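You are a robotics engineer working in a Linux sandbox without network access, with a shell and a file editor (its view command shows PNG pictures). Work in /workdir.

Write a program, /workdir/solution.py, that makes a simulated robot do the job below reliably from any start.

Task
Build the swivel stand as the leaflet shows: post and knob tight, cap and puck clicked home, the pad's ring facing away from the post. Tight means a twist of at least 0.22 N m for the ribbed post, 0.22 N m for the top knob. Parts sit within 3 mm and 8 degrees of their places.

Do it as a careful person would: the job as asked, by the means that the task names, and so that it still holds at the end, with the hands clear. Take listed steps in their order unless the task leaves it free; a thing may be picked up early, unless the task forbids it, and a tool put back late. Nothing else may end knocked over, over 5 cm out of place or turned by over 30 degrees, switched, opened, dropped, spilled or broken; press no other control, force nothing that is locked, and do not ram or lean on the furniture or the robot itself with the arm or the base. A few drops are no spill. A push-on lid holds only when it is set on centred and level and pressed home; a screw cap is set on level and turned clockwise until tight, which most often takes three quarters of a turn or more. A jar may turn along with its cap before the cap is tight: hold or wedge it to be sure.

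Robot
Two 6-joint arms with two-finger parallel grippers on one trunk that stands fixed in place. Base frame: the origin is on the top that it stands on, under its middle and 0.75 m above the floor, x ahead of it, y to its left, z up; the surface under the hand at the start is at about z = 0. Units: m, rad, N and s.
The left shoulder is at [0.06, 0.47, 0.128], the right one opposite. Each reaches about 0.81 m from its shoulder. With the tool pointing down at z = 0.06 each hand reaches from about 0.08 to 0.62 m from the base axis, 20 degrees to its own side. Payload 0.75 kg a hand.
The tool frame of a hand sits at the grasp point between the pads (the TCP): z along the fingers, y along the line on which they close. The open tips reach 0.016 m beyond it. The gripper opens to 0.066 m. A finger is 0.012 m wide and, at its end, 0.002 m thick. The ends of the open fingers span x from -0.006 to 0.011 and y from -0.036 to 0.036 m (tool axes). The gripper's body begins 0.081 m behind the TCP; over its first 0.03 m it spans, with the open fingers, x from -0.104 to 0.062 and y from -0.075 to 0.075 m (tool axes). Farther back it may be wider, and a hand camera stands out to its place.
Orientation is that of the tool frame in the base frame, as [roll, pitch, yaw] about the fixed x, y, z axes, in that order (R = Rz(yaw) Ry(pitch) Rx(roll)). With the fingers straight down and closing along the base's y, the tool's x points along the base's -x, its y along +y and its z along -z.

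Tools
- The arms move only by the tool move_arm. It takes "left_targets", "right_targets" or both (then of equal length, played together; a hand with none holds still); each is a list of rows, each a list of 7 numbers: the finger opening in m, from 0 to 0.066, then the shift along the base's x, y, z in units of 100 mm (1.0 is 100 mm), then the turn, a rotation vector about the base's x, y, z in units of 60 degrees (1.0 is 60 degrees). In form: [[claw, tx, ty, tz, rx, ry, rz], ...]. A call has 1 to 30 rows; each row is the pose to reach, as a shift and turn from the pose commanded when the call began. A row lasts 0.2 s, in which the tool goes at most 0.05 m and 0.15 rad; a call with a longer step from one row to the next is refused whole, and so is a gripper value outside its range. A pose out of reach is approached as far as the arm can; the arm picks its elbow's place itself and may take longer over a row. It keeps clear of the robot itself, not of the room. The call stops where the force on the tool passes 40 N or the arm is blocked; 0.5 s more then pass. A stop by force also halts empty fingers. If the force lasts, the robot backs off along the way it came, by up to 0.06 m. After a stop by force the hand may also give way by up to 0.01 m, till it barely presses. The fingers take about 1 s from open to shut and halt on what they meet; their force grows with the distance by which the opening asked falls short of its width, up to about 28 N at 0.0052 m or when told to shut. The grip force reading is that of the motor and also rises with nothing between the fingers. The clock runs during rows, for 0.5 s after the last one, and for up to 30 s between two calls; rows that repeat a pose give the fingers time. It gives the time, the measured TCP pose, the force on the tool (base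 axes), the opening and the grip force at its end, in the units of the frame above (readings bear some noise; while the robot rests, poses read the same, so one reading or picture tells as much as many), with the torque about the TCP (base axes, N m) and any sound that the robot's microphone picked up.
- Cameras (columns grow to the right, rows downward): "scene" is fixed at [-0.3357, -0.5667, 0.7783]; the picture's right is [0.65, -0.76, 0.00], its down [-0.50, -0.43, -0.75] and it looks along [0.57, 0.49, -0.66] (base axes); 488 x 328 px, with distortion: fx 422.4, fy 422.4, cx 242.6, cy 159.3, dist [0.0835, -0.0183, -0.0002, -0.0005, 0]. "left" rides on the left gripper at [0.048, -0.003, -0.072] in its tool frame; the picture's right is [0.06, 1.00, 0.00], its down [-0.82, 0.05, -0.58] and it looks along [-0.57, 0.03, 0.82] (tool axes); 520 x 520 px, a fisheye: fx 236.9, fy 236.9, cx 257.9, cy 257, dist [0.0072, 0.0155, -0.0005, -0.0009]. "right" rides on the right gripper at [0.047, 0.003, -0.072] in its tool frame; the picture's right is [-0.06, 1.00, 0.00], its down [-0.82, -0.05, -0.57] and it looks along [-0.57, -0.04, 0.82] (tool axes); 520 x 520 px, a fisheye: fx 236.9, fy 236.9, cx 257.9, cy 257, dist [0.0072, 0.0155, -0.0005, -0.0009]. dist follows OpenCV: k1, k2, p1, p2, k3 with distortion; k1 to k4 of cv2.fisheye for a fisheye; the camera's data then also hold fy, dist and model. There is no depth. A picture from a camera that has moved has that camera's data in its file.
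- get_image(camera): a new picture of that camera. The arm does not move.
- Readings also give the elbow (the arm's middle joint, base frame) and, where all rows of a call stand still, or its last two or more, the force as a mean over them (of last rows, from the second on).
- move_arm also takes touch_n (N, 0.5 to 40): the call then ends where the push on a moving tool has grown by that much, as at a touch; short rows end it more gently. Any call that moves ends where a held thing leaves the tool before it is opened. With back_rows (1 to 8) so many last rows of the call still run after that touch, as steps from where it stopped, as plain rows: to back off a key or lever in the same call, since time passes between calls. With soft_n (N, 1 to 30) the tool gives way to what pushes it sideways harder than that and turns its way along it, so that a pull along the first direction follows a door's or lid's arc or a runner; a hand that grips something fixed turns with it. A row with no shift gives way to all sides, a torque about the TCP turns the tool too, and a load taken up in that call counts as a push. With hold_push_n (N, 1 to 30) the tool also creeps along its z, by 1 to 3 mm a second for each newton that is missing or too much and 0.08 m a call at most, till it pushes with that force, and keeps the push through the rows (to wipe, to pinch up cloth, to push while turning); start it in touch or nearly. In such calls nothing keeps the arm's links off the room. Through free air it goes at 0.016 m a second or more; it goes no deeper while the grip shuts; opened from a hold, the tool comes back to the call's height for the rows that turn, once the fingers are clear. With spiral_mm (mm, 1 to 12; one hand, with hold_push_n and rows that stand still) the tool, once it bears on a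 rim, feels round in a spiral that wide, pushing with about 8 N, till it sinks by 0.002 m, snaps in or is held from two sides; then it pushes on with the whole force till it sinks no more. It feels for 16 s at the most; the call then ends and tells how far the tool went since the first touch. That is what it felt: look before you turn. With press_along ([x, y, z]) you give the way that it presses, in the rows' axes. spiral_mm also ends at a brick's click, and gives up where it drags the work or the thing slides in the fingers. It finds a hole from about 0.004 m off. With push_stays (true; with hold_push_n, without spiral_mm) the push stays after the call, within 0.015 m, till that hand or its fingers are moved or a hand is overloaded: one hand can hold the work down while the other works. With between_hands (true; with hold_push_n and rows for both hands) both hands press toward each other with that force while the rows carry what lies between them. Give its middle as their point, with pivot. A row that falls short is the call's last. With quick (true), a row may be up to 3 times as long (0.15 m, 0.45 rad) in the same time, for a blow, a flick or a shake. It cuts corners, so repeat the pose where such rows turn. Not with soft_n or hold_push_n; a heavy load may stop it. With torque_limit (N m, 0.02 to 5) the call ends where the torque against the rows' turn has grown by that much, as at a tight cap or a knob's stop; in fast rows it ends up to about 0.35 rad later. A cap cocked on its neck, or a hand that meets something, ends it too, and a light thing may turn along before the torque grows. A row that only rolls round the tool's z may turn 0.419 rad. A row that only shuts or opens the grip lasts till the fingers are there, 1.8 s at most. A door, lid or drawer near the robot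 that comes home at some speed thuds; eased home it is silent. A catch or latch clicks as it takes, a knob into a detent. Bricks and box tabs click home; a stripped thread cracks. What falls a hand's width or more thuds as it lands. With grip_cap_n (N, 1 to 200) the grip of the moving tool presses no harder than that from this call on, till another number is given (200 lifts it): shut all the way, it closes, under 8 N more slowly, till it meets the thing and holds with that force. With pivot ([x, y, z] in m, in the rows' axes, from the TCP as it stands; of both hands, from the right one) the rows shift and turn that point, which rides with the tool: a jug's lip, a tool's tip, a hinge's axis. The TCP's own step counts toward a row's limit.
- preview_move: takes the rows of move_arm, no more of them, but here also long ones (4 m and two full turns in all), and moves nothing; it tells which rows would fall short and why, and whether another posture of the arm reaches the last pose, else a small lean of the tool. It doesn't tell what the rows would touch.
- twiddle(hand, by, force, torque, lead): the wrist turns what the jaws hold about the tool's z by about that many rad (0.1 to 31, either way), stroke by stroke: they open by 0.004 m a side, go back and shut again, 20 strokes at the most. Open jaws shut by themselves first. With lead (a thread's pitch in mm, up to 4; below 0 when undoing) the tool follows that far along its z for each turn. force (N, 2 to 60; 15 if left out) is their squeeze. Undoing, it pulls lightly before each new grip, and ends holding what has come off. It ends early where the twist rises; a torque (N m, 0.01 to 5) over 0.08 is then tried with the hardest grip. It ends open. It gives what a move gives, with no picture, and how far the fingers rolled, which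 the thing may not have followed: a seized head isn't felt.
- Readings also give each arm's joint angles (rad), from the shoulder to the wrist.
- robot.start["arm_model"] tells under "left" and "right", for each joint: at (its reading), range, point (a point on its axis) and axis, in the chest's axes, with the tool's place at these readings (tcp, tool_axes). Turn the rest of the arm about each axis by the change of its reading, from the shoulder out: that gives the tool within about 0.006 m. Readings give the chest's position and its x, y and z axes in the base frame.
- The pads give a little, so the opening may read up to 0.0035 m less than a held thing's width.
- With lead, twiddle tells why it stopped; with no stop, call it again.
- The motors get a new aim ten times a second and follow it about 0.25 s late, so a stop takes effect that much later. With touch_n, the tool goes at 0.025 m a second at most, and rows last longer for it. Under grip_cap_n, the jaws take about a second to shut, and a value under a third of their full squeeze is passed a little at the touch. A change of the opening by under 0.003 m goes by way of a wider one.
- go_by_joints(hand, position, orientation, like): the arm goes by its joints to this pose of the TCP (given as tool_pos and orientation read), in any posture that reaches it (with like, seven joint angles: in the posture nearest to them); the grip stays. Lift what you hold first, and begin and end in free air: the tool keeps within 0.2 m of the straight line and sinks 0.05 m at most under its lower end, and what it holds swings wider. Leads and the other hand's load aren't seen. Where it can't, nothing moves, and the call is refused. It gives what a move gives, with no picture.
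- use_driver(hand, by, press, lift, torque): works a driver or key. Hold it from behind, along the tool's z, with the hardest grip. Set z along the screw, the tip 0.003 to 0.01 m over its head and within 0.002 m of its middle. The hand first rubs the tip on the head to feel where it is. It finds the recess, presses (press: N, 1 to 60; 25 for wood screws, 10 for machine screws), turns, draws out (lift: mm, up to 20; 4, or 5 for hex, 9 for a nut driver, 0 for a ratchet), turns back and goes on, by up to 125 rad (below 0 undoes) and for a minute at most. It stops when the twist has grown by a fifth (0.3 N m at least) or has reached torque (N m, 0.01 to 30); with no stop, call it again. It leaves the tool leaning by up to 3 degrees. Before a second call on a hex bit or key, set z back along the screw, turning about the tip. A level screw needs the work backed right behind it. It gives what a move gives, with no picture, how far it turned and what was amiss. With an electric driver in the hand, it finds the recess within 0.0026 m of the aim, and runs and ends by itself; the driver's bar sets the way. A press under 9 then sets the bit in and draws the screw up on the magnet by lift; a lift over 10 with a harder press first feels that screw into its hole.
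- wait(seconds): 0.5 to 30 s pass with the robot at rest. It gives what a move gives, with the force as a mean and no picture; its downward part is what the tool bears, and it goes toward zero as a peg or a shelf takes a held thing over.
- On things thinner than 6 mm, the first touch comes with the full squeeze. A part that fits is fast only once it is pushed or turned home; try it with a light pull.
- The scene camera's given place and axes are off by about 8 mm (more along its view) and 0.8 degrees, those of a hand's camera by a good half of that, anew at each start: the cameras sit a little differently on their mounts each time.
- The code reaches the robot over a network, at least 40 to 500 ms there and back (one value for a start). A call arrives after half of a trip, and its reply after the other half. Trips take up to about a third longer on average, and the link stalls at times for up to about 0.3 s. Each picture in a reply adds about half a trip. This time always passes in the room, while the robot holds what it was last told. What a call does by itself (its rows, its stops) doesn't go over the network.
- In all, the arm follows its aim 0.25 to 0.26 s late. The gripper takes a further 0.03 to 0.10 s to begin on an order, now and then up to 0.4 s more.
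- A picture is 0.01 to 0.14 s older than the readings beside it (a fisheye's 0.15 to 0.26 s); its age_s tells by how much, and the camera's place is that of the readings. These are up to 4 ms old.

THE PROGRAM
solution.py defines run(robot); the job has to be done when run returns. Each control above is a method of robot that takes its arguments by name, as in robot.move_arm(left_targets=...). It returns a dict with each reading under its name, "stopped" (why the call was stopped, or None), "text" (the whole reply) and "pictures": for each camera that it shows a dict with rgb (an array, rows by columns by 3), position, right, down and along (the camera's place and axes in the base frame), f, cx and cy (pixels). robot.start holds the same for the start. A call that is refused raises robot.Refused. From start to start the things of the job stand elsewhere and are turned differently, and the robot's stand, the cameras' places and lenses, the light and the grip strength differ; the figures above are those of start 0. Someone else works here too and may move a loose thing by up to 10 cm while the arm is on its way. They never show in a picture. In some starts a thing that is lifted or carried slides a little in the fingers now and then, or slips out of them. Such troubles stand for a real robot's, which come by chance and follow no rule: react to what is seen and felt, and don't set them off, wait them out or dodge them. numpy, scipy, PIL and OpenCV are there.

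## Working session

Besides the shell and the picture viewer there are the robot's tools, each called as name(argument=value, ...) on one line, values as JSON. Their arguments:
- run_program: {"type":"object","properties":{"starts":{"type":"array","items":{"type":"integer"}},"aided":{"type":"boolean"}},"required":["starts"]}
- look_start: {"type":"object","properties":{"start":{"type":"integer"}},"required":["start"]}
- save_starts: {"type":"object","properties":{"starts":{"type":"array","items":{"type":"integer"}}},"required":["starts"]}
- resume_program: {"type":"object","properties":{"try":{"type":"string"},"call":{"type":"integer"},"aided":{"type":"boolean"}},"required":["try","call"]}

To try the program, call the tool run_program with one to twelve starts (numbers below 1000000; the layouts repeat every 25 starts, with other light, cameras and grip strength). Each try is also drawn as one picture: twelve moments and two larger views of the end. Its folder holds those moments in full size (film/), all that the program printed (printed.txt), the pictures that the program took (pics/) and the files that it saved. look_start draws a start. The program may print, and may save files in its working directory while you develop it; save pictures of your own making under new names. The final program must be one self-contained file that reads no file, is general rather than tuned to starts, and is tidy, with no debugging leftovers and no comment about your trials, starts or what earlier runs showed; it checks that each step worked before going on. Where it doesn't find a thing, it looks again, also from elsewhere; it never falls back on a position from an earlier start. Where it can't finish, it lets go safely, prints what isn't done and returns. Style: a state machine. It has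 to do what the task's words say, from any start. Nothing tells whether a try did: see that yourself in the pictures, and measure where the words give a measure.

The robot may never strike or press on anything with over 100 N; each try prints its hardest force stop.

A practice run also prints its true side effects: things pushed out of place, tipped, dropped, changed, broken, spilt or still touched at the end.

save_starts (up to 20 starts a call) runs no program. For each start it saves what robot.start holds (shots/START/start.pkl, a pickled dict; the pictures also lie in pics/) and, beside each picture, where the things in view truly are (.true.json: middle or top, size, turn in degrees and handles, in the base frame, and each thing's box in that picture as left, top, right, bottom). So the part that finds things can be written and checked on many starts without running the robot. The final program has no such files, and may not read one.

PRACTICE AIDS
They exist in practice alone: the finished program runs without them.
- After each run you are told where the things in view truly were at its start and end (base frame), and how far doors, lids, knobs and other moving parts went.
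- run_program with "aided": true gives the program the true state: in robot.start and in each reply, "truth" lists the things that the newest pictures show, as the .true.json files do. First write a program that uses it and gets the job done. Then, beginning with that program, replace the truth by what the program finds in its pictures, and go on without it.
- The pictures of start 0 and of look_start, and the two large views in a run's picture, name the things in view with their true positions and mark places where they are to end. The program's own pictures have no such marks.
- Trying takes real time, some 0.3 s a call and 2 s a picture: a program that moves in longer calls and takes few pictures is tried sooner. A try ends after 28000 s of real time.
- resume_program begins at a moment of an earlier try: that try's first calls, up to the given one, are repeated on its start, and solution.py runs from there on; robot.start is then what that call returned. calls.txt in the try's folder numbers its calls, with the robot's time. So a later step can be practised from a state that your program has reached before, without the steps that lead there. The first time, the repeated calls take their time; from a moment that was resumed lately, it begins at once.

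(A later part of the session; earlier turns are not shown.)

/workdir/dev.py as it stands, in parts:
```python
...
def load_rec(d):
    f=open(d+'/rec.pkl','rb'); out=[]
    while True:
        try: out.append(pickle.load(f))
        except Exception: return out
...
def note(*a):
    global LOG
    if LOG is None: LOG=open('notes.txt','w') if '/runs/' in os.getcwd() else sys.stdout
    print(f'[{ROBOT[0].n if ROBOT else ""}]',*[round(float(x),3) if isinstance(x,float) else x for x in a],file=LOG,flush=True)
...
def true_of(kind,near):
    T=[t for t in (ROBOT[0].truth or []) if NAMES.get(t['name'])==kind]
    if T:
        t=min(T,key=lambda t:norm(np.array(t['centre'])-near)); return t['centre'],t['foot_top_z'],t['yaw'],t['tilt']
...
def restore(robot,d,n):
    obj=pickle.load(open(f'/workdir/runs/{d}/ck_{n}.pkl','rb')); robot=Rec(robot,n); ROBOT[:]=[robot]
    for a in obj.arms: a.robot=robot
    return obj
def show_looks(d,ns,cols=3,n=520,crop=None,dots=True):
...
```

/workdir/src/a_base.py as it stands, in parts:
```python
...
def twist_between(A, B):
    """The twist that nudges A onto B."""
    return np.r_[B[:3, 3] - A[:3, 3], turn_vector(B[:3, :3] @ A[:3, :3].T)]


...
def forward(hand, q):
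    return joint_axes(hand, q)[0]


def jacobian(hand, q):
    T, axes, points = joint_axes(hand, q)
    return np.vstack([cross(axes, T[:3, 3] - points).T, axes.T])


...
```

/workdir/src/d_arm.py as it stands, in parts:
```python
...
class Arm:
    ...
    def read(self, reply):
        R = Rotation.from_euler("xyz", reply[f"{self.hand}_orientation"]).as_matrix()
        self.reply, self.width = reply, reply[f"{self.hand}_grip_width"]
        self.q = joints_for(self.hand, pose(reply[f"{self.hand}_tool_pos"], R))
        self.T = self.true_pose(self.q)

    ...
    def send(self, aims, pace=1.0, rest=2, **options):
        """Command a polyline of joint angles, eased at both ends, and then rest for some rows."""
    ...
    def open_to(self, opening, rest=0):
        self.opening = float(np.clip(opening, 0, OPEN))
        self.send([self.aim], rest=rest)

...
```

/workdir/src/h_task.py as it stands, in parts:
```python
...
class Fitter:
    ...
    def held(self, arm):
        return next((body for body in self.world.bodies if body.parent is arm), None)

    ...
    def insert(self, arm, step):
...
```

```bash
cd /workdir && cat dev.py solution.py; ls runs
```

```text
import glob,pickle,sys,time
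for f in sorted(glob.glob('/workdir/src/*.py')): exec(compile(open(f).read(),f,'exec'))
np.set_printoptions(precision=2,suppress=True,linewidth=200)
def readpose(r,h): return pose(r[h+'_tool_pos'],Rotation.from_euler('xyz',r[h+'_orientation']).as_matrix())
def campose(p): 
    U,_,V=np.linalg.svd(np.stack([p['right'],p['down'],p['along']],1)); return pose(p['position'],U@V)
def sheet(ims,cols,path='/workdir/tmp/a.png'):
    ims=list(ims)
    while len(ims)%cols: ims.append(np.zeros_like(ims[0]))
    cv2.imwrite(path,np.vstack([np.hstack(ims[i:i+cols]) for i in range(0,len(ims),cols)]))
def overlay(rgb,lens,cam,E,k=2,gamma=0.6):
    im=cv2.resize((255*(rgb[...,::-1]/255.)**gamma).astype(np.uint8),None,fx=k,fy=k,interpolation=cv2.INTER_CUBIC)
    for b,e in E.items():
        u=lens.project(apply(inverse(cam)@b.T,e.points)); r=e.errors(cam,b.T)
        for (x,y),v in zip((u+.5)*k-.5,r): cv2.circle(im,(int(x*16),int(y*16)),16,(0,255,0) if abs(v)<.6 else (0,255,255) if abs(v)<1.2 else (0,0,255),-1,cv2.LINE_AA,4)
    return im
def crop_overlay(rgb,lens,cam,E,b,n=400,pad=12):
    u=lens.project(apply(inverse(cam)@b.T,E[b].points)) if len(E[b].points) else lens.project(apply(inverse(cam)@b.T,np.zeros((1,3))))
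    c=(u.max(0)+u.min(0))/2; h=(u.max(0)-u.min(0)).max()/2+pad; k=n/2/h
    M=np.array([[k,0,n/2-k*c[0]],[0,k,n/2-k*c[1]]])
    im=cv2.warpAffine((255*(rgb[...,::-1]/255.)**.6).astype(np.uint8),M,(n,n),flags=cv2.INTER_CUBIC)
    for bb,e in E.items():
        u=lens.project(apply(inverse(cam)@bb.T,e.points)); r=e.errors(cam,bb.T)
        for (x,y),v in zip(u*k+M[:,2],r): cv2.circle(im,(int(x*16),int(y*16)),18,(0,255,0) if abs(v)<.6 else (0,255,255) if abs(v)<1.2 else (0,0,255),-1,cv2.LINE_AA,4)
    return im[::-1,::-1].copy()
MOVES=[]
def trace_move(arm,start,goal,heading,run,free):
    MOVES.append(dict(h=arm.hand,start=start,goal=goal,heading=heading,run=run,free=free,q=arm.q,aim=arm.aim.copy(),bias=arm.bias.copy(),slack=arm.slack.copy(),F=np.r_[arm.reply[arm.hand+'_force'],arm.reply[arm.hand+'_torque']],t=arm.reply['clock']))
class Rec:
    "records every call, so that a try can be replayed offline"
    def __init__(s,robot,n=0):
        s.r=robot; s.start=robot.start; s.Refused=robot.Refused; s.n=n; s.f=open('rec.pkl','wb'); s.truth=robot.start.get('truth'); s.dump('start',{},robot.start)
    def dump(s,name,kw,r):
        r=dict(r); r['pictures']={c:{**p,'rgb':cv2.imencode('.png',p['rgb'])[1]} for c,p in (r.get('pictures') or {}).items()}
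        pickle.dump((s.n,name,kw,r),s.f); s.f.flush()
    def __getattr__(s,name):
        if name.startswith('_') or name in('r',): raise AttributeError(name)
        def call(**kw):
            r=getattr(s.r,name)(**kw); s.n+=1; s.dump(name,kw,r)
            if r.get('truth'): s.truth=r['truth']
            for line in r['text'].split('\n'):
                if name!='get_image' and not re.match(r'(clock|left_|right_|chest|stops so far|(left|right) joints allow)',line): note('      TEXT',line[:200])
            return r
        return call
    def __getstate__(s): return {'n':s.n}
    def __setstate__(s,d): s.__dict__.update(d)
def load_rec(d):
    f=open(d+'/rec.pkl','rb'); out=[]
    while True:
        try: out.append(pickle.load(f))
        except Exception: return out
def decoded(r):
    r=dict(r); r['pictures']={c:{**p,'rgb':cv2.imdecode(p['rgb'],1)} for c,p in r['pictures'].items()}; return r
class Replay:
    Refused=KeyError
    def __init__(s,d,n=None):
        s.L=load_rec(d); s.start=decoded(s.L[0][3]); s.n0=s.L[0][0]; s.n=s.n0 if n is None else n
    def __getattr__(s,name):
        if name.startswith('_') or name=='L': raise AttributeError(name)
        def call(**kw):
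            s.n+=1; n,nm,k,r=s.L[s.n-s.n0]; assert nm==name,(n,nm,name); return decoded(r)
        return call
def trace_photo(*a): pass
NAMES={'round base plate':'plate','steel slug':'slug','base cover':'cover','silver trim ring':'trim','white glide ring':'glide','two armed collar':'collar','pinned link':'link','pad socket':'socket','ring marked pad':'pad','watch cradle':'cradle','ribbed post':'post','top knob':'knob'}
def truth_bodies(T):
    B=[]
    for t in T:
        if t['name'] not in NAMES: continue
        k=NAMES[t['name']]; R=rz(t['yaw']*DEG); B.append(Body(k,SHAPES[k],pose(np.r_[t['centre'][:2],t['foot_top_z'][0]]+R[:,0]*{'collar':-0.0155,'link':0.0445}.get(k,0),R)))
    return B
def survey_of(d,n=16):
    R=Replay(d); A={h:Arm(R,h) for h in HANDS}; P=[]
    for k,name,kw,r in R.L:
        if name=='get_image' and len(P)<n: R.n=k-1; P.append(A[kw['camera']].photograph())
    import json
    return World(list(A.values())),P,truth_bodies(json.load(open(f'/workdir/shots/{int(d.split("start")[-1])%25}/pics/000_scene.true.json'))['things'])
import os,re
LOG=None
def note(*a):
    global LOG
    if LOG is None: LOG=open('notes.txt','w') if '/runs/' in os.getcwd() else sys.stdout
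    print(f'[{ROBOT[0].n if ROBOT else ""}]',*[round(float(x),3) if isinstance(x,float) else x for x in a],file=LOG,flush=True)
ROBOT=[]
def trace_photo(W,photo,edges,ag):
    if ROBOT and '/runs/' in os.getcwd():
        with open('looks.pkl','ab') as f: pickle.dump((ROBOT[0].n,photo.camera,[(b.kind,b.T,isinstance(b.parent,Arm),e.points.astype('f'),e.errors(photo.camera,b.T).astype('f'),ag.get(b)) for b,e in edges.items()]),f)
def true_of(kind,near):
    T=[t for t in (ROBOT[0].truth or []) if NAMES.get(t['name'])==kind]
    if T:
        t=min(T,key=lambda t:norm(np.array(t['centre'])-near)); return t['centre'],t['foot_top_z'],t['yaw'],t['tilt']
def checkpoint(obj,tag):
    pickle.dump(obj,open(f'ck_{ROBOT[0].n}.pkl','wb')); note('CHECKPOINT',tag)
def restore(robot,d,n):
    obj=pickle.load(open(f'/workdir/runs/{d}/ck_{n}.pkl','rb')); robot=Rec(robot,n); ROBOT[:]=[robot]
    for a in obj.arms: a.robot=robot
    return obj
def show_looks(d,ns,cols=3,n=520,crop=None,dots=True):
    R={k:r for k,name,kw,r in load_rec(d) if name=='get_image'}; L={}; f=open(d+'/looks.pkl','rb')
    while True:
        try: x=pickle.load(f); L[x[0]]=x
        except Exception: break
    ims=[]
    for k in ns:
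        k=max(j for j in R if j<=k); p=list(decoded(R[k])['pictures'].values())[0]; lens=Lens(p); cx,cy,h=crop or (260,260,260); s=n/2/h; M=np.array([[-s,0,n/2+s*cx],[0,-s,n/2+s*cy]])
        im=cv2.warpAffine((255*(p['rgb'][...,::-1]/255.)**.65).astype(np.uint8),M,(n,n),flags=cv2.INTER_CUBIC)
        if k in L and dots:
            for kind,T,held,pts,err,ag in L[k][2]:
                for (x,y),v in zip(lens.project(apply(inverse(L[k][1])@T,pts))*-s+M[:,2],err): cv2.circle(im,(int(x*16),int(y*16)),13,(0,255,0) if abs(v)<.6 else (0,255,255) if abs(v)<1.2 else (0,0,255),-1,cv2.LINE_AA,4)
        cv2.putText(im,str(k),(3,18),0,.6,(0,255,255),1); ims.append(im)
    sheet(ims,cols)
import sys; sys.path.insert(0,'/workdir')
from dev import *
def run(robot):
    robot=Rec(robot); ROBOT[:]=[robot]; F=Fitter(robot); F.survey(); F.steps=leaflet_steps()
    for step in F.steps[:7]:
        F.photo=None; checkpoint(F,step.name)
        goals=[shifted(g,3*MM*UP) for g in F.goals(step)]
        body=min((b for b in F.world.bodies if b.kind==step.kind and not b.parent),key=lambda b:norm(b.T[:3,3]-goals[0][:3,3])); step.body=body
        t=time.time(); arm,tool=F.plan_transfer(body,goals,step.clear*MM+HOVER,step.fixing=='screws'); note('plan',time.time()-t,tilt_of(tool)/DEG)
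        F.pick(arm,body,tool); seat=F.insert(arm,step)
        if step.fixing=='screws': F.photo=None; F.seat=seat; checkpoint(F,'inserted'); F.look(arm)
        else: note('   seen',F.release(arm,body,F.part(step.carrier),seat),twist_between(seat,body.local)*1e3)
        note('   true',true_of(step.kind,body.T[:3,3]),true_of('plate',0))
002_start1
004_start0
005_start0
005_start5
006_start5
007_start13
007_start20
007_start3
007_start8
008_start1
008_start2
008_start3
008_start6
009_start4
009_start7
010_start0
010_start13
010_start5
```

View /workdir/start0/pics/000_scene.png

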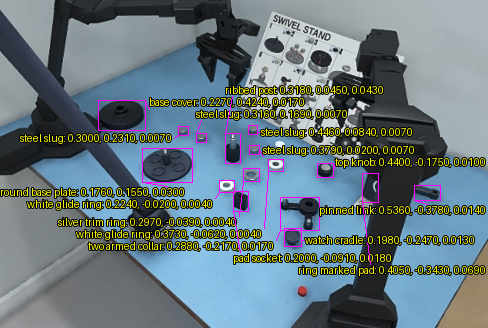

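```bash
cd /workdir && cat runs/010_start0/notes.txt | cut -c1-220; echo; tail -32 runs/010_start5/notes.txt | cut -c1-220; echo; tail -16 runs/010_start13/notes.txt | cut -c1-220
```

```text
[37] CHECKPOINT slug 1
[37] plan 0.275 0.0
[45] pick slug left width 0.026 off [ 0.27  0.29  0.45 -0.9  -8.29 -3.23]
[47]    in hand 0.555 [ 0.83 -0.03  0.51 -1.75 -5.97 -0.  ]
[49]    hover 0.852 0.764 [ 2.52 -2.22 19.79]
[57]    peck [-0.67  3.38  5.63] [-0.95  0.63  0.69] [0.86 0.43 1.06] entry 3.5 0.726 0.707
[60]    seen 0.616 [ 0.32 -0.79  0.53  8.32 -2.81  0.04]
[60]    true ([0.167, 0.191, 0.015], [0.008, 0.022], -24.0, 0) ([0.176, 0.155, 0.03], [0.0, 0.06], -30.0, 0)
[60] CHECKPOINT slug 2
[60] plan 0.271 0.0
[68] pick slug left width 0.027 off [-0.65 -0.89 -0.92 10.42 -4.16 -2.04]
[70]    in hand 0.483 [ 0.14  0.07 -0.86  1.09 -7.55  0.  ]
[72]    hover 0.73 0.729 [-1.37 -1.13 19.95]
[78]    peck [0.26 0.33 6.85] [-0.97  0.82  0.28] [0.35 0.25 0.62] entry 3.5 0.596 0.692
[81]    seen 0.781 [-0.16 -0.08  0.33  2.21 -4.25 -0.06]
[81]    true ([0.14, 0.144, 0.015], [0.008, 0.022], 152.0, 0) ([0.176, 0.155, 0.03], [0.0, 0.06], -30.0, 0)
[81] CHECKPOINT slug 3
[81] plan 0.352 0.0
[89] pick slug left width 0.027 off [ 1.51 -0.17  2.95  2.17 -1.4   0.71]
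[91]    in hand 0.734 [  1.47   0.05   2.73  -0.79 -18.85  -0.02]
[93]    hover 0.706 0.755 [ 2.26 -3.52 23.34]
[101]    peck [1.21 1.14 6.83] [-1.02  0.39  0.38] [0.46 0.46 0.86] entry 3.5 0.856 0.616
[104]    seen 0.567 [ 0.19 -0.42  0.37  4.04  0.12  0.05]
[104]    true ([0.187, 0.118, 0.015], [0.008, 0.022], -19.0, 0) ([0.176, 0.154, 0.03], [0.0, 0.06], -30.0, 0)
[104] CHECKPOINT slug 4
[104] plan 0.248 0.0
[112] pick slug left width 0.027 off [ 0.48  0.15 -0.46  3.97 -5.18 -0.63]
[114]    in hand 0.663 [  1.11   0.05  -0.54   0.52 -18.54   0.  ]
[116]    hover 0.025 0.741 [ 3.08 -3.93 25.85]
[124]    peck [-1.    1.31  6.08] [ 0.27 -0.73  0.77] [ 0.68 -0.46  1.02] entry 3.5 0.446 0.685
[127]    seen 0.657 [ -0.19  -0.57   0.82 -11.93   0.87  -0.02]
[127]    true ([0.214, 0.164, 0.015], [0.008, 0.022], 117.0, 0) ([0.176, 0.155, 0.03], [0.0, 0.06], -30.0, 0)
[127] CHECKPOINT cover
[127] plan 0.086 0.0
[132] pick cover left width 0.039 off [-0.95 -0.54 -1.01  1.   -2.36  2.44]
[134]    in hand 0.706 [ -3.63  -0.13  -0.74   7.27 -87.15   0.12]
[136]    hover 0.218 None [ 0.76  2.09 67.86]
[143]    peck [ 0.27 -0.14 28.81] [-0.79  0.69 15.42] [ 0.54 -0.61 15.54] entry 25 0.782 0.43
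[144]    down [-1.06 -0.77  0.39]
[147]    seen 0.901 [-0.32 -0.58  0.04 -0.76 11.72 -0.12]
[147]    true ([0.177, 0.154, 0.022], [0.005, 0.039], 46.0, 0) ([0.176, 0.155, 0.03], [0.0, 0.06], -30.0, 0)
[147] CHECKPOINT trim ring
[147] plan 0.453 0.0
[152] pick trim left width 0.039 off [ 0.75  0.46 -0.08 -5.37 -0.78  2.98]
[154]    in hand 0.892 [  0.87  -0.02  -0.11  -2.74 -14.49  -0.12]
[156]    hover 0.631 None [ 3.49  1.54 39.73]
[160]    peck [ 0.09 -0.2  12.54] [-1.47 -0.82  0.92] [-0.23 -0.71  1.18] entry 7 0.586 0.499
[161]    down [-1.77 -0.98  0.33]
[164]    seen 0.401 [ -0.92  -0.36   0.56 -15.34   9.13   0.09]
[164]    true ([0.177, 0.154, 0.043], [0.039, 0.047], -2.0, 0) ([0.176, 0.154, 0.03], [0.0, 0.06], -30.0, 0)
[164] CHECKPOINT post
[164] plan 0.139 0.0
[170] pick post left width 0.038 off [ 0.32 -0.15  0.77  1.44 -5.71 -4.01]
[172]    in hand 0.64 [ 0.87 -0.    0.85  2.31 -6.34  0.1 ]
[174]    hover 0.628 None [ 0.37 -0.55 29.25]
[182]    peck [ 1.01  0.52 18.05] [-1.2   0.69  5.15] [-0.24  0.65  5.35] entry 14 0.539 None
[183]    down [-1.18  0.08  4.74]
[183] CHECKPOINT inserted
[184]    true ([0.177, 0.155, 0.093], [0.051, 0.136], 0.0, 0) ([0.176, 0.155, 0.03], [0.0, 0.06], -30.0, 0)

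[37] CHECKPOINT slug 1
[37] plan 0.251 0.0
[42] pick slug left width 0.026 off [-0.25  1.2  -0.67 -1.07 -2.2  -0.65]
[44]    in hand 0.509 [ 0.69 -0.12 -0.53  2.53 -4.98 -0.01]
[46]    hover 0.889 0.795 [ 1.58 -0.3  21.52]
[53]    peck [ 0.15 -0.17  7.51] [-1.08  0.54  0.8 ] [ 0.54 -0.08  1.02] entry 3.5 0.824 0.723
[56]    seen 0.77 [ 0.61 -0.6   0.54 -1.88  8.36  0.02]
[56]    true ([0.221, 0.189, 0.015], [0.008, 0.022], -56.0, 0) ([0.202, 0.156, 0.03], [0.0, 0.06], -74.0, 0)
[56] CHECKPOINT slug 2
[56] plan 0.248 0.0
[61] pick slug left width 0.027 off [-0.01 -0.27 -0.73  2.82 -2.7   1.01]
[63]    in hand 0.538 [ 0.75 -0.03 -0.66 -0.24 -7.11 -0.01]
[65]    hover 0.93 0.758 [ 1.09 -0.23 20.11]
[72]    peck [-0.34 -0.12  6.81] [-1.25  0.53  2.18] [0.2  0.16 2.58] entry 3.5 0.566 0.714
[77]    peck [ 0.35 -0.34  7.69] [-0.55 -0.72  2.16] [ 0.62 -0.62  2.46] entry 3.5 0.601 0.701
[82]    peck [ 0.04 -0.4   6.98] [-0.32 -0.51  2.06] [ 0.51 -0.35  2.45] entry 3.5 0.561 0.717
[87]    peck [0.48 0.09 7.02] [-0.66 -0.65  1.96] [ 0.38 -0.32  2.35] entry 3.5 0.628 0.704
[90]    peck [-0.39 -0.06  7.66] [-0.39 -0.32  2.36] [ 0.6  -0.39  2.47] entry 3.5 0.603 0.706
[95]    peck [ 0.04 -0.37  9.01] [-0.03 -0.72  2.29] [ 0.94 -0.83  2.61] entry 3.5 0.556 0.712
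[101]    peck [0.32 0.12 6.88] [-0.33 -0.95  2.47] [ 0.78 -0.65  2.58] entry 3.5 0.547 0.701
[104]    peck [-0.29  0.22  7.25] [-0.25 -0.56  2.34] [ 0.75 -0.51  2.49] entry 3.5 0.587 0.708

[80]    peck [0.25 0.39 7.47] [0.07 0.71 1.09] [-0.3   0.96  1.11] entry 3.5 0.492 0.675
[83]    seen 0.638 [  0.56   0.27   0.43  -2.61 -12.09   0.16]
[83]    true ([0.219, 0.074, 0.015], [0.008, 0.022], -151.0, 0) ([0.257, 0.081, 0.03], [0.0, 0.06], 56.0, 0)
[83] CHECKPOINT slug 3
[83] plan 0.297 10.0
[88] pick slug right width 0.026 off [ 0.22  0.21 -1.12  4.5   6.73 -4.62]
[90]    in hand 0.506 [ 0.39 -0.06 -1.14  2.26  2.   -0.41]
[92]    hover 0.975 0.662 [-1.7   1.44 19.32]
[98]    peck [-0.57  0.06  7.23] [0.06 0.02 4.8 ] [-0.55  0.79  4.63] entry 3.5 0.615 0.66
[103]    peck [-0.05  0.38  7.83] [1.32 1.01 5.31] [0.27 1.61 5.1 ] entry 3.5 0.639 0.699
[108]    peck [-0.03  0.33  7.67] [0.73 2.43 5.5 ] [-0.49  3.06  5.51] entry 3.5 0.646 0.676
[111]    peck [-0.21  0.5   7.65] [0.54 2.62 5.43] [-0.57  3.28  5.55] entry 3.5 0.646 0.663
[115]    peck [ 0.55 -0.13  7.38] [0.33 2.83 5.88] [-0.68  3.37  5.73] entry 3.5 0.714 0.681
[122]    peck [-0.1  -0.14  6.53] [0.71 1.87 5.47] [-0.3   2.59  5.62] entry 3.5 0.646 0.669
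[125]    peck [0.02 0.38 7.39] [0.9  1.69 5.5 ] [-0.19  2.45  5.34] entry 3.5 0.639 0.681
[128]    peck [ 0.13 -0.52  7.17] [ 0.97 -0.9   3.16] [-0.13 -0.16  2.84] entry 3.5 0.489 0.698
```

```bash
cd /workdir && export OPENBLAS_NUM_THREADS=1 && python -c "
from dev import *
show_looks('runs/010_start5',[65,72,104],3,500,crop=(260,290,110),dots=False); a=cv2.imread('tmp/a.png')
show_looks('runs/010_start13',[92,98,128],3,500,crop=(260,290,110),dots=False); b=cv2.imread('tmp/a.png')
cv2.imwrite('tmp/a.png',np.vstack([a,b]))
"
```

```text
(no output)
```

View /workdir/tmp/a.png

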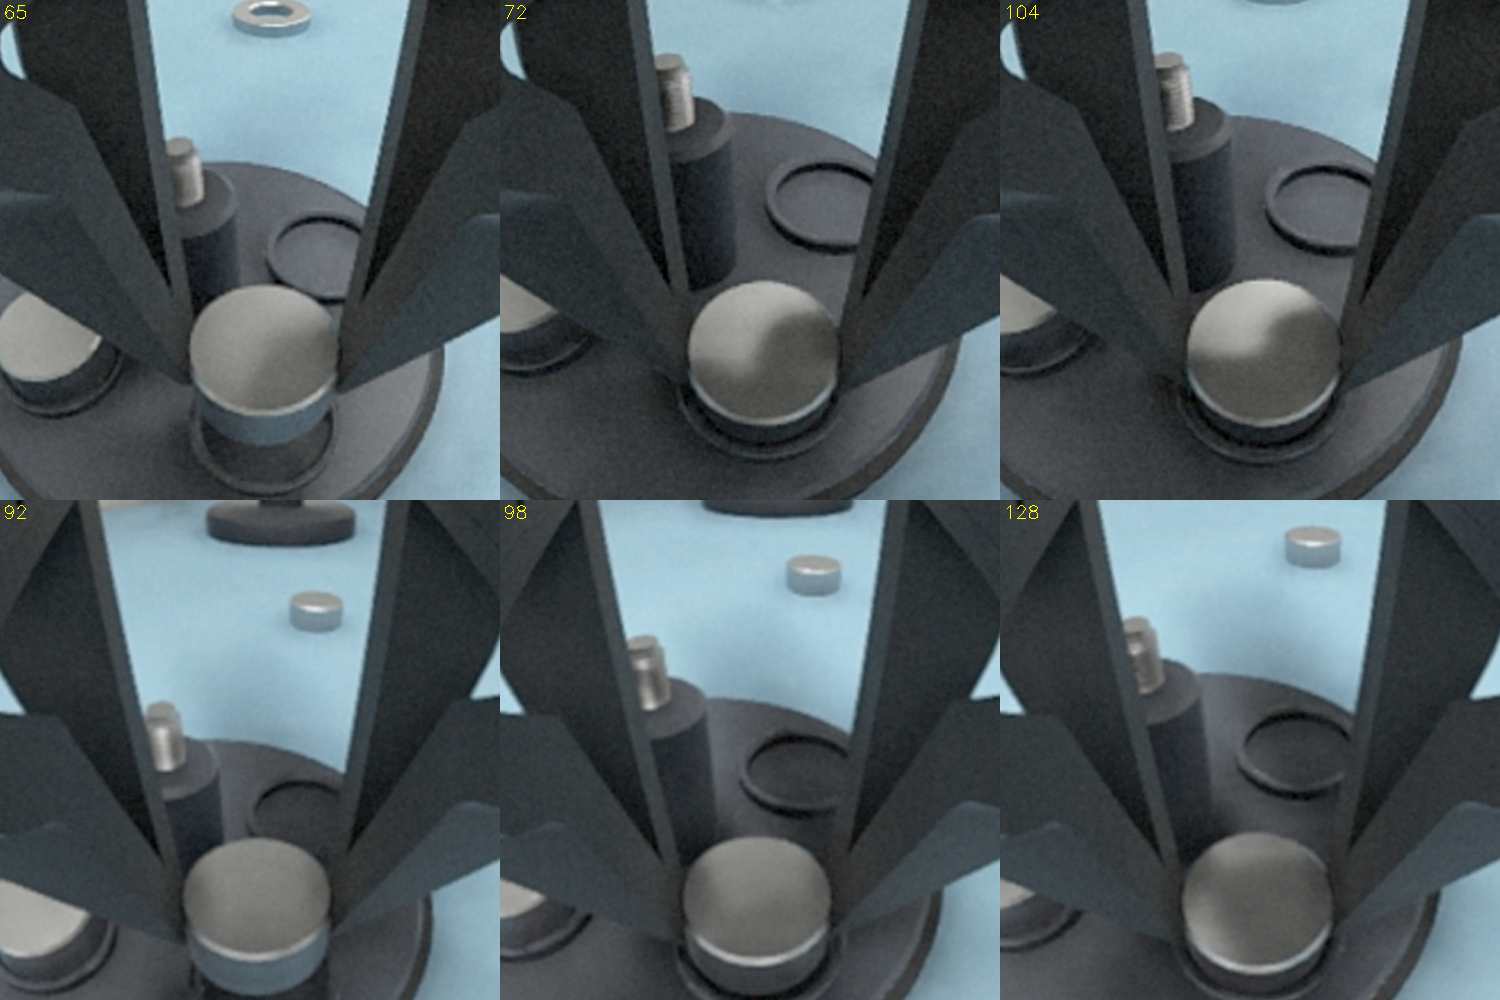

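```bash
cd /workdir && export OPENBLAS_NUM_THREADS=1 && python -c "
from dev import *
L=load_rec('runs/010_start0')
for k,name,kw,r in L[178:]:
    print(k,name,list(r['pictures']),[ (t['centre'],t['yaw']) for t in r.get('truth',[]) if t['name']=='ribbed post'])
print(L[-2][3]['text']); print(L[-2][3]['truth'][0])
"
cat > solution.py <<'EOF'
import sys; sys.path.insert(0,'/workdir')
from dev import *
def run(robot):
    F=restore(robot,'010_start0',183); arm=F.arms[0]; s=SIDE[arm.hand]; body=F.held(arm)
    def rep(tag):
        r=arm.reply
        note(tag,'roll',s*arm.q[5],'defl',s*(arm.aim-arm.q)[5]*1e3,'p',arm.T[:3,3]*1e3,'F',r['left_force'],'tz',r['left_torque'][2],'w',arm.width,'post',true_of('post',0)[1:],'plate',(true_of('plate',0) or true_of('cover',0))[0::2])
    def roll(a,n,**kw):
        d=np.zeros(6); d[5]=s*a
        start=forward(arm.hand,arm.aim); tw=np.array([twist_between(start,forward(arm.hand,arm.aim+d*min(1,k/n))) for k in range(1,n+2)])
        arm.read(arm.robot.move_arm(left_targets=np.c_[np.full(len(tw),arm.opening),tw[:,:3]*10,tw[:,3:]/(60*DEG)].tolist(),**kw)); arm.aim=arm.aim+d
    rep('start')
    for stroke in range(3):
        while s*arm.aim[5]<2.3:
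            roll(0.4,3); rep('roll')
            if s*(arm.aim-arm.q)[5]>0.05: return
        arm.open_to(0.05); rep('open')
        for k in range(2): roll(-2.4,7)
        rep('back'); arm.open_to(0,rest=1); rep('shut')
EOF
```

```text
178 move_arm [] [([0.179, 0.155, 0.111], 0.0)]
179 move_arm [] [([0.179, 0.155, 0.107], 0.0)]
180 move_arm [] [([0.179, 0.155, 0.106], 0.0)]
181 move_arm [] [([0.176, 0.155, 0.093], 0.0)]
182 get_image ['left'] [([0.176, 0.155, 0.093], 0.0)]
183 move_arm [] [([0.177, 0.155, 0.093], 0.0)]
184 get_image ['left'] [([0.177, 0.155, 0.093], 0.0)]
clock: 260.3
left_tool_pos: [0.1706, 0.1524, 0.0916]
left_orientation: [-3.074, 0.024, 1.901]
left_force: [-3.2, 5.8, 25.8]
left_mean force: [-1.92, 6.4, 26.28]
left_torque: [0.44, 0.16, -0.16]
left_grip_width: 0.0378
left_grasp_force: 28.6
left_joint angles: [1.196, 0.016, 0.0, 2.026, 0.079, 1.08, -0.084]
left_elbow: [0.0839, 0.41, 0.4269]
right_tool_pos: [0.3338, -0.4698, 0.2402]
right_orientation: [3.138, -0.004, -3.138]
right_force: [0.3, -0.8, 0.3]
right_mean force: [0.12, 0.17, 0.13]
right_torque: [-0.01, 0.02, 0.0]
right_grip_width: 0.066
right_grasp_force: 0.0
right_joint angles: [-0.002, -0.279, 0.0, 1.826, 0.003, 1.599, -0.007]
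right_elbow: [0.0341, -0.4701, 0.4331]
left joints allow a turn about the tool's z of: [2.967, -3.142]
chest position: [-0.0, -0.0001, 0.1279]
chest axes: [[1.0, 0.0, 0.0002], [0.0, 1.0, 0.0001], [-0.0002, -0.0001, 1.0]]
{'name': 'round base plate', 'centre': [0.176, 0.155, 0.03], 'size': [0.132, 0.132, 0.06], 'yaw': -30.0, 'tilt': 0, 'foot_top_z': [0.0, 0.06]}
```

resume_program(try="010_start0", call=183, aided=true)

```text
start 0: the program ran to its end; ended at 322 s after 42 calls; force stops 0; side effects: sw post is still touched; picture: runs/011_start0/film.png
truly, at the start (base frame, m): round base plate middle [0.176, 0.155, 0.03], turned -30.0 degrees; steel slug middle [0.379, 0.02, 0.007], turned -6.0 degrees; steel slug middle [0.446, 0.084, 0.007], turned 88.0 degrees; steel slug middle [0.316, 0.169, 0.007], turned -134.0 degrees; steel slug middle [0.3, 0.231, 0.007], turned 4.0 degrees; base cover middle [0.227, 0.424, 0.017], turned 110.0 degrees; silver trim ring middle [0.297, -0.039, 0.004], turned 21.0 degrees; white glide ring middle [0.224, -0.02, 0.004], turned -34.0 degrees; white glide ring middle [0.373, -0.062, 0.004], turned 168.0 degrees; two armed collar middle [0.288, -0.217, 0.017], turned 165.0 degrees; pinned link middle [0.536, -0.378, 0.014], turned -73.0 degrees; pad socket middle [0.2, -0.091, 0.018], turned -76.0 degrees; ring marked pad middle [0.405, -0.343, 0.069], turned -90.0 degrees; watch cradle middle [0.198, -0.247, 0.013], turned 81.0 degrees; ribbed post middle [0.318, 0.045, 0.043], turned 18.0 degrees; top knob middle [0.44, -0.175, 0.01], turned 149.0 degrees
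truly, at the end (base frame, m): round base plate middle [0.176, 0.156, 0.03], turned -33.0 degrees; steel slug middle [0.185, 0.119, 0.015], turned -22.0 degrees; steel slug middle [0.214, 0.164, 0.015], turned 114.0 degrees; steel slug middle [0.139, 0.148, 0.015], turned 150.0 degrees; steel slug middle [0.169, 0.193, 0.015], turned -27.0 degrees; base cover middle [0.177, 0.156, 0.022], turned 43.0 degrees; silver trim ring middle [0.176, 0.156, 0.043], turned -5.0 degrees; white glide ring middle [0.224, -0.02, 0.004], turned -34.0 degrees; white glide ring middle [0.373, -0.062, 0.004], turned 168.0 degrees; two armed collar middle [0.288, -0.217, 0.017], turned 165.0 degrees; pinned link middle [0.536, -0.378, 0.014], turned -73.0 degrees; pad socket middle [0.2, -0.091, 0.018], turned -76.0 degrees; ring marked pad middle [0.405, -0.343, 0.069], turned -90.0 degrees; watch cradle middle [0.198, -0.247, 0.013], turned 81.0 degrees; ribbed post middle [0.176, 0.156, 0.091], turned 35.0 degrees; top knob middle [0.44, -0.175, 0.01], turned 149.0 degrees
```

```bash
cd /workdir && cat runs/011_start0/notes.txt | cut -c1-200; ls runs/011_start0
```

```text
[183] start roll 0.082 defl -7.644 p [172.42 154.08  87.65] F [-3.2, 5.8, 25.8] tz -0.16 w 0.038 post ([0.051, 0.136], 0.0, 0) plate ([0.176, 0.155, 0.03], -30.0)
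[184] roll roll 0.464 defl 11.2 p [171.72 154.06  87.66] F [-3.1, 9.3, 23.4] tz 0.08 w 0.038 post ([0.051, 0.136], -22.0, 0) plate ([0.177, 0.155, 0.03], -30.0)
[185] roll roll 0.865 defl 9.684 p [171.63 153.93  87.57] F [-3.8, 7.6, 23.9] tz 0.1 w 0.038 post ([0.05, 0.136], -45.0, 0) plate ([0.177, 0.154, 0.03], -30.0)
[186] roll roll 1.274 defl 1.215 p [171.42 153.95  87.35] F [-3.5, 8.2, 24.8] tz 0.0 w 0.038 post ([0.05, 0.136], -68.0, 0) plate ([0.177, 0.154, 0.03], -30.0)
[187] roll roll 1.674 defl 0.461 p [171.42 154.15  87.26] F [-3.8, 8.8, 25.0] tz 0.02 w 0.038 post ([0.05, 0.136], -91.0, 0) plate ([0.177, 0.154, 0.03], -30.0)
[188] roll roll 2.065 defl 10.303 p [171.44 154.25  87.07] F [-5.1, 12.3, 22.3] tz 0.07 w 0.038 post ([0.05, 0.136], -114.0, 0) plate ([0.177, 0.154, 0.03], -30.0)
[189] roll roll 2.461 defl 13.803 p [171.53 154.43  86.79] F [-3.7, 7.1, 24.6] tz 0.06 w 0.038 post ([0.05, 0.136], -137.0, 0) plate ([0.177, 0.154, 0.03], -30.0)
[190] open roll 2.463 defl 11.922 p [172.16 154.54  76.17] F [0.1, -0.4, 2.7] tz 0.08 w 0.05 post ([0.05, 0.136], -137.0, 0) plate ([0.177, 0.153, 0.03], -30.0)
[192] back roll -2.312 defl -13.192 p [171.93 155.28  74.24] F [-0.9, 1.4, 0.6] tz -0.13 w 0.05 post ([0.05, 0.136], -137.0, 0) plate ([0.177, 0.153, 0.03], -30.0)
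[193] shut roll -2.323 defl -2.551 p [172.62 155.6   74.15] F [-0.4, -1.5, 4.8] tz 0.01 w 0.038 post ([0.05, 0.136], -136.0, 0) plate ([0.176, 0.154, 0.03], -29.0)
[194] roll roll -1.929 defl 3.615 p [173.09 155.17  74.06] F [0.9, -0.3, 2.3] tz 0.09 w 0.038 post ([0.05, 0.136], -159.0, 0) plate ([0.177, 0.154, 0.03], -29.0)
[195] roll roll -1.536 defl 10.807 p [173.26 154.47  74.14] F [-0.1, -1.1, 0.1] tz 0.09 w 0.038 post ([0.05, 0.136], 179.0, 0) plate ([0.176, 0.154, 0.03], -29.0)
[196] roll roll -1.139 defl 14.0 p [173.04 154.27  74.02] F [0.6, -1.1, -0.6] tz 0.14 w 0.038 post ([0.05, 0.136], 156.0, 0) plate ([0.176, 0.154, 0.03], -29.0)
[197] roll roll -0.739 defl 13.378 p [172.67 154.45  73.84] F [0.5, -3.0, -0.4] tz 0.07 w 0.038 post ([0.05, 0.136], 133.0, 0) plate ([0.176, 0.155, 0.03], -29.0)
[198] roll roll -0.339 defl 13.581 p [171.82 155.28  73.74] F [-0.8, -0.4, 0.2] tz 0.13 w 0.038 post ([0.05, 0.135], 110.0, 0) plate ([0.176, 0.156, 0.03], -30.0)
[199] roll roll 0.072 defl 2.89 p [171.51 155.08  73.63] F [0.8, -1.8, 2.4] tz 0.08 w 0.038 post ([0.05, 0.136], 87.0, 0) plate ([0.176, 0.156, 0.03], -30.0)
[200] roll roll 0.469 defl 5.549 p [171.18 154.99  73.5 ] F [0.5, -2.0, 0.5] tz 0.12 w 0.038 post ([0.05, 0.136], 64.0, 0) plate ([0.176, 0.156, 0.03], -30.0)
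[201] roll roll 0.868 defl 6.361 p [170.91 155.18  73.52] F [-0.6, -0.7, 1.0] tz 0.13 w 0.038 post ([0.05, 0.136], 41.0, 0) plate ([0.176, 0.157, 0.03], -30.0)
[202] roll roll 1.272 defl 2.711 p [170.73 155.48  73.53] F [-1.6, 1.7, 1.8] tz 0.15 w 0.038 post ([0.05, 0.136], 18.0, 1) plate ([0.176, 0.157, 0.03], -31.0)
[203] roll roll 1.67 defl 5.256 p [170.93 156.02  73.52] F [-0.9, 2.5, 0.3] tz 0.13 w 0.038 post ([0.05, 0.136], -5.0, 1) plate ([0.177, 0.157, 0.03], -31.0)
[204] roll roll 2.068 defl 6.367 p [171.46 156.42  73.55] F [-1.1, 1.4, 0.6] tz 0.06 w 0.038 post ([0.05, 0.136], -28.0, 1) plate ([0.177, 0.157, 0.031], -32.0)
[205] roll roll 2.467 defl 7.595 p [172.54 156.72  73.57] F [-0.3, 2.7, 0.0] tz 0.16 w 0.038 post ([0.05, 0.136], -51.0, 1) plate ([0.178, 0.156, 0.03], -33.0)
[206] open roll 2.472 defl 2.356 p [172.45 156.63  73.56] F [-1.6, 2.1, 0.0] tz 0.05 w 0.05 post ([0.049, 0.135], -51.0, 0) plate ([0.178, 0.156, 0.03], -33.0)
[208] back roll -2.324 defl -1.089 p [172.06 156.39  73.08] F [-1.0, 1.9, 0.2] tz -0.02 w 0.05 post ([0.049, 0.135], -51.0, 0) plate ([0.178, 0.156, 0.03], -33.0)
[209] shut roll -2.325 defl -0.405 p [172.93 155.99  73.38] F [0.3, 0.0, 1.6] tz -0.07 w 0.038 post ([0.049, 0.135], -51.0, 0) plate ([0.178, 0.157, 0.03], -33.0)
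[210] roll roll -1.929 defl 3.684 p [172.92 156.01  73.46] F [0.0, -0.2, -0.2] tz 0.13 w 0.038 post ([0.049, 0.135], -73.0, 0) plate ([0.178, 0.157, 0.03], -33.0)
[211] roll roll -1.535 defl 9.41 p [172.82 156.1   73.47] F [-0.5, 2.1, 1.5] tz 0.1 w 0.038 post ([0.049, 0.135], -96.0, 0) plate ([0.178, 0.157, 0.03], -33.0)
[212] roll roll -1.136 defl 10.827 p [172.75 156.3   73.48] F [-0.1, 1.6, 2.1] tz 0.15 w 0.038 post ([0.049, 0.135], -119.0, 0) plate ([0.178, 0.156, 0.03], -33.0)
[213] roll roll -0.737 defl 12.046 p [172.83 156.7   73.18] F [0.4, 1.0, -0.8] tz 0.09 w 0.038 post ([0.049, 0.135], -142.0, 0) plate ([0.178, 0.156, 0.03], -33.0)
[214] roll roll -0.338 defl 12.777 p [173.43 156.66  72.82] F [-0.3, -0.2, -0.6] tz 0.13 w 0.038 post ([0.049, 0.135], -164.0, 0) plate ([0.179, 0.156, 0.03], -34.0)
[215] roll roll 0.074 defl 1.083 p [173.74 156.85  72.84] F [0.1, -0.6, 0.6] tz 0.04 w 0.038 post ([0.049, 0.134], 172.0, 0) plate ([0.179, 0.156, 0.03], -34.0)
[216] roll roll 0.47 defl 4.427 p [174.22 156.68  73.02] F [0.2, 3.2, -0.2] tz 0.08 w 0.038 post ([0.049, 0.135], 149.0, 0) plate ([0.179, 0.156, 0.03], -34.0)
[217] roll roll 0.862 defl 12.913 p [174.39 156.06  72.92] F [-0.2, 1.3, -1.5] tz 0.12 w 0.038 post ([0.049, 0.135], 127.0, 0) plate ([0.178, 0.155, 0.03], -34.0)
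[218] roll roll 1.262 defl 12.646 p [174.28 155.53  73.01] F [0.4, 1.7, -0.4] tz 0.14 w 0.038 post ([0.049, 0.135], 104.0, 0) plate ([0.178, 0.155, 0.03], -33.0)
[219] roll roll 1.67 defl 4.699 p [174.36 155.25  73.09] F [0.8, -1.3, 0.4] tz 0.1 w 0.038 post ([0.049, 0.135], 80.0, 1) plate ([0.178, 0.155, 0.031], -33.0)
[220] roll roll 2.068 defl 6.377 p [173.66 155.3   73.24] F [-0.3, 1.6, 0.1] tz 0.07 w 0.038 post ([0.049, 0.135], 58.0, 1) plate ([0.177, 0.155, 0.031], -33.0)
[221] roll roll 2.469 defl 5.493 p [172.   155.52  72.92] F [0.2, 2.2, 0.1] tz 0.12 w 0.038 post ([0.049, 0.135], 35.0, 1) plate ([0.176, 0.156, 0.03], -33.0)
[222] open roll 2.47 defl 4.624 p [172.33 155.9   72.96] F [0.5, 0.6, 0.2] tz 0.07 w 0.05 post ([0.048, 0.134], 35.0, 0) plate ([0.176, 0.156, 0.03], -33.0)
[224] back roll -2.322 defl -3.271 p [171.9  155.79  72.35] F [-0.3, 2.2, 0.0] tz -0.03 w 0.05 post ([0.048, 0.134], 35.0, 0) plate ([0.176, 0.156, 0.03], -33.0)
[225] shut roll -2.324 defl -0.735 p [171.7  155.79  72.35] F [0.7, -0.5, 2.7] tz -0.02 w 0.038 post ([0.048, 0.134], 35.0, 0) plate ([0.176, 0.156, 0.03], -33.0)
calls.txt
film
film.png
notes.txt
printed.txt
rec.pkl
solution.py
```

```bash
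cd /workdir && cat > solution.py <<'EOF'
import sys; sys.path.insert(0,'/workdir')
from dev import *
def run(robot):
    F=restore(robot,'010_start0',183); arm=F.arms[0]; s=SIDE[arm.hand]; body=F.held(arm)
    def rep(tag):
        r=arm.reply
        note(tag,'roll',s*arm.q[5],'defl',s*(arm.aim-arm.q)[5]*1e3,'p',arm.T[:3,3]*1e3,'F',r['left_force'],'tz',r['left_torque'][2],'w',arm.width,'post',true_of('post',0)[1:],'plate',(true_of('plate',0) or true_of('cover',0))[0::2])
    def roll(a,n,**kw):
        d=np.zeros(6); d[5]=s*a
        start=forward(arm.hand,arm.aim); tw=np.array([twist_between(start,forward(arm.hand,arm.aim+d*min(1,k/n))) for k in range(1,n+2)])
        arm.read(arm.robot.move_arm(left_targets=np.c_[np.full(len(tw),arm.opening),tw[:,:3]*10,tw[:,3:]/(60*DEG)].tolist(),**kw)); arm.aim=arm.aim+d
    def press(f):
        arm.send([arm.q+arm.bias-jacobian(arm.hand,arm.q+arm.offsets)[2]*f/STIFFNESS],rest=1); rep(f'press {f}')
    rep('start'); total=0
    for stroke in range(5):
        press(10)
        if stroke<3: a=2.47-s*arm.aim[5]; roll(a,int(a/0.3)+1); rep('roll')
        while s*arm.aim[5]<2.4:
            roll(0.2,2); rep('roll')
            if s*(arm.aim-arm.q)[5]>0.025:
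                for f in (10,20,30):
                    press(f)
                    for k in range(8): roll(0.04,1); rep('tight')
                press(0); arm.open_to(0.05); rep('open')
                return
        press(0); arm.open_to(0.05); rep('open')
        for k in range(2): roll(-2.4,7)
        rep('back'); arm.open_to(0,rest=1); rep('shut')
EOF
```

```text
(no output)
```

resume_program(try="010_start0", call=183, aided=true)

```text
start 0: the program crashed; ended at 369 s after 83 calls; force stops 1, the hardest at 43 N; side effects: sw post is still touched; picture: runs/012_start0/film.png
truly, at the start (base frame, m): round base plate middle [0.176, 0.155, 0.03], turned -30.0 degrees; steel slug middle [0.379, 0.02, 0.007], turned -6.0 degrees; steel slug middle [0.446, 0.084, 0.007], turned 88.0 degrees; steel slug middle [0.316, 0.169, 0.007], turned -134.0 degrees; steel slug middle [0.3, 0.231, 0.007], turned 4.0 degrees; base cover middle [0.227, 0.424, 0.017], turned 110.0 degrees; silver trim ring middle [0.297, -0.039, 0.004], turned 21.0 degrees; white glide ring middle [0.224, -0.02, 0.004], turned -34.0 degrees; white glide ring middle [0.373, -0.062, 0.004], turned 168.0 degrees; two armed collar middle [0.288, -0.217, 0.017], turned 165.0 degrees; pinned link middle [0.536, -0.378, 0.014], turned -73.0 degrees; pad socket middle [0.2, -0.091, 0.018], turned -76.0 degrees; ring marked pad middle [0.405, -0.343, 0.069], turned -90.0 degrees; watch cradle middle [0.198, -0.247, 0.013], turned 81.0 degrees; ribbed post middle [0.318, 0.045, 0.043], turned 18.0 degrees; top knob middle [0.44, -0.175, 0.01], turned 149.0 degrees
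truly, at the end (base frame, m): round base plate middle [0.177, 0.157, 0.03], turned -33.0 degrees; base cover middle [0.177, 0.157, 0.022], turned 43.0 degrees; silver trim ring middle [0.177, 0.156, 0.043], turned -5.0 degrees; white glide ring middle [0.224, -0.02, 0.004], turned -34.0 degrees; white glide ring middle [0.373, -0.062, 0.004], turned 168.0 degrees; two armed collar middle [0.288, -0.217, 0.017], turned 165.0 degrees; pinned link middle [0.536, -0.378, 0.014], turned -73.0 degrees; pad socket middle [0.2, -0.091, 0.018], turned -76.0 degrees; ring marked pad middle [0.405, -0.343, 0.069], turned -90.0 degrees; watch cradle middle [0.198, -0.247, 0.013], turned 81.0 degrees; ribbed post middle [0.177, 0.157, 0.09], turned -22.0 degrees; top knob middle [0.44, -0.175, 0.01], turned 149.0 degrees; red pin cap middle [0.11, -0.339, 0.006], turned 50.0 degrees; white watch puck middle [0.442, -0.021, 0.006], turned 122.0 degrees; spare link middle [0.32, -0.785, 0.008], turned 4.0 degrees; lead hank middle [0.461, -0.78, 0.011], turned -5.0 degrees
Traceback (most recent call last):
  File "solution.py", line 22, in run
    press(f)
    ~~~~~^^^
  File "solution.py", line 13, in press
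    arm.send([arm.q+arm.bias-jacobian(arm.hand,arm.q+arm.offsets)[2]*f/STIFFNESS],rest=1); rep(f'press {f}')
    ~~~~~~~~^^^^^^^^^^^^^^^^^^^^^^^^^^^^^^^^^^^^^^^^^^^^^^^^^^^^^^^^^^^^^^^^^^^^^^^^^^^^^
  File "/workdir/src/d_arm.py", line 92, in send
    raise Setback(f"the {self.hand} arm stopped: {self.reply['stopped']}")
dev.Setback: the left arm stopped: stopped in row 3 (left hand): the force on the tool passed its limit at 43 N (the readings are from after the stop); the commanded pose is now the measured one
```

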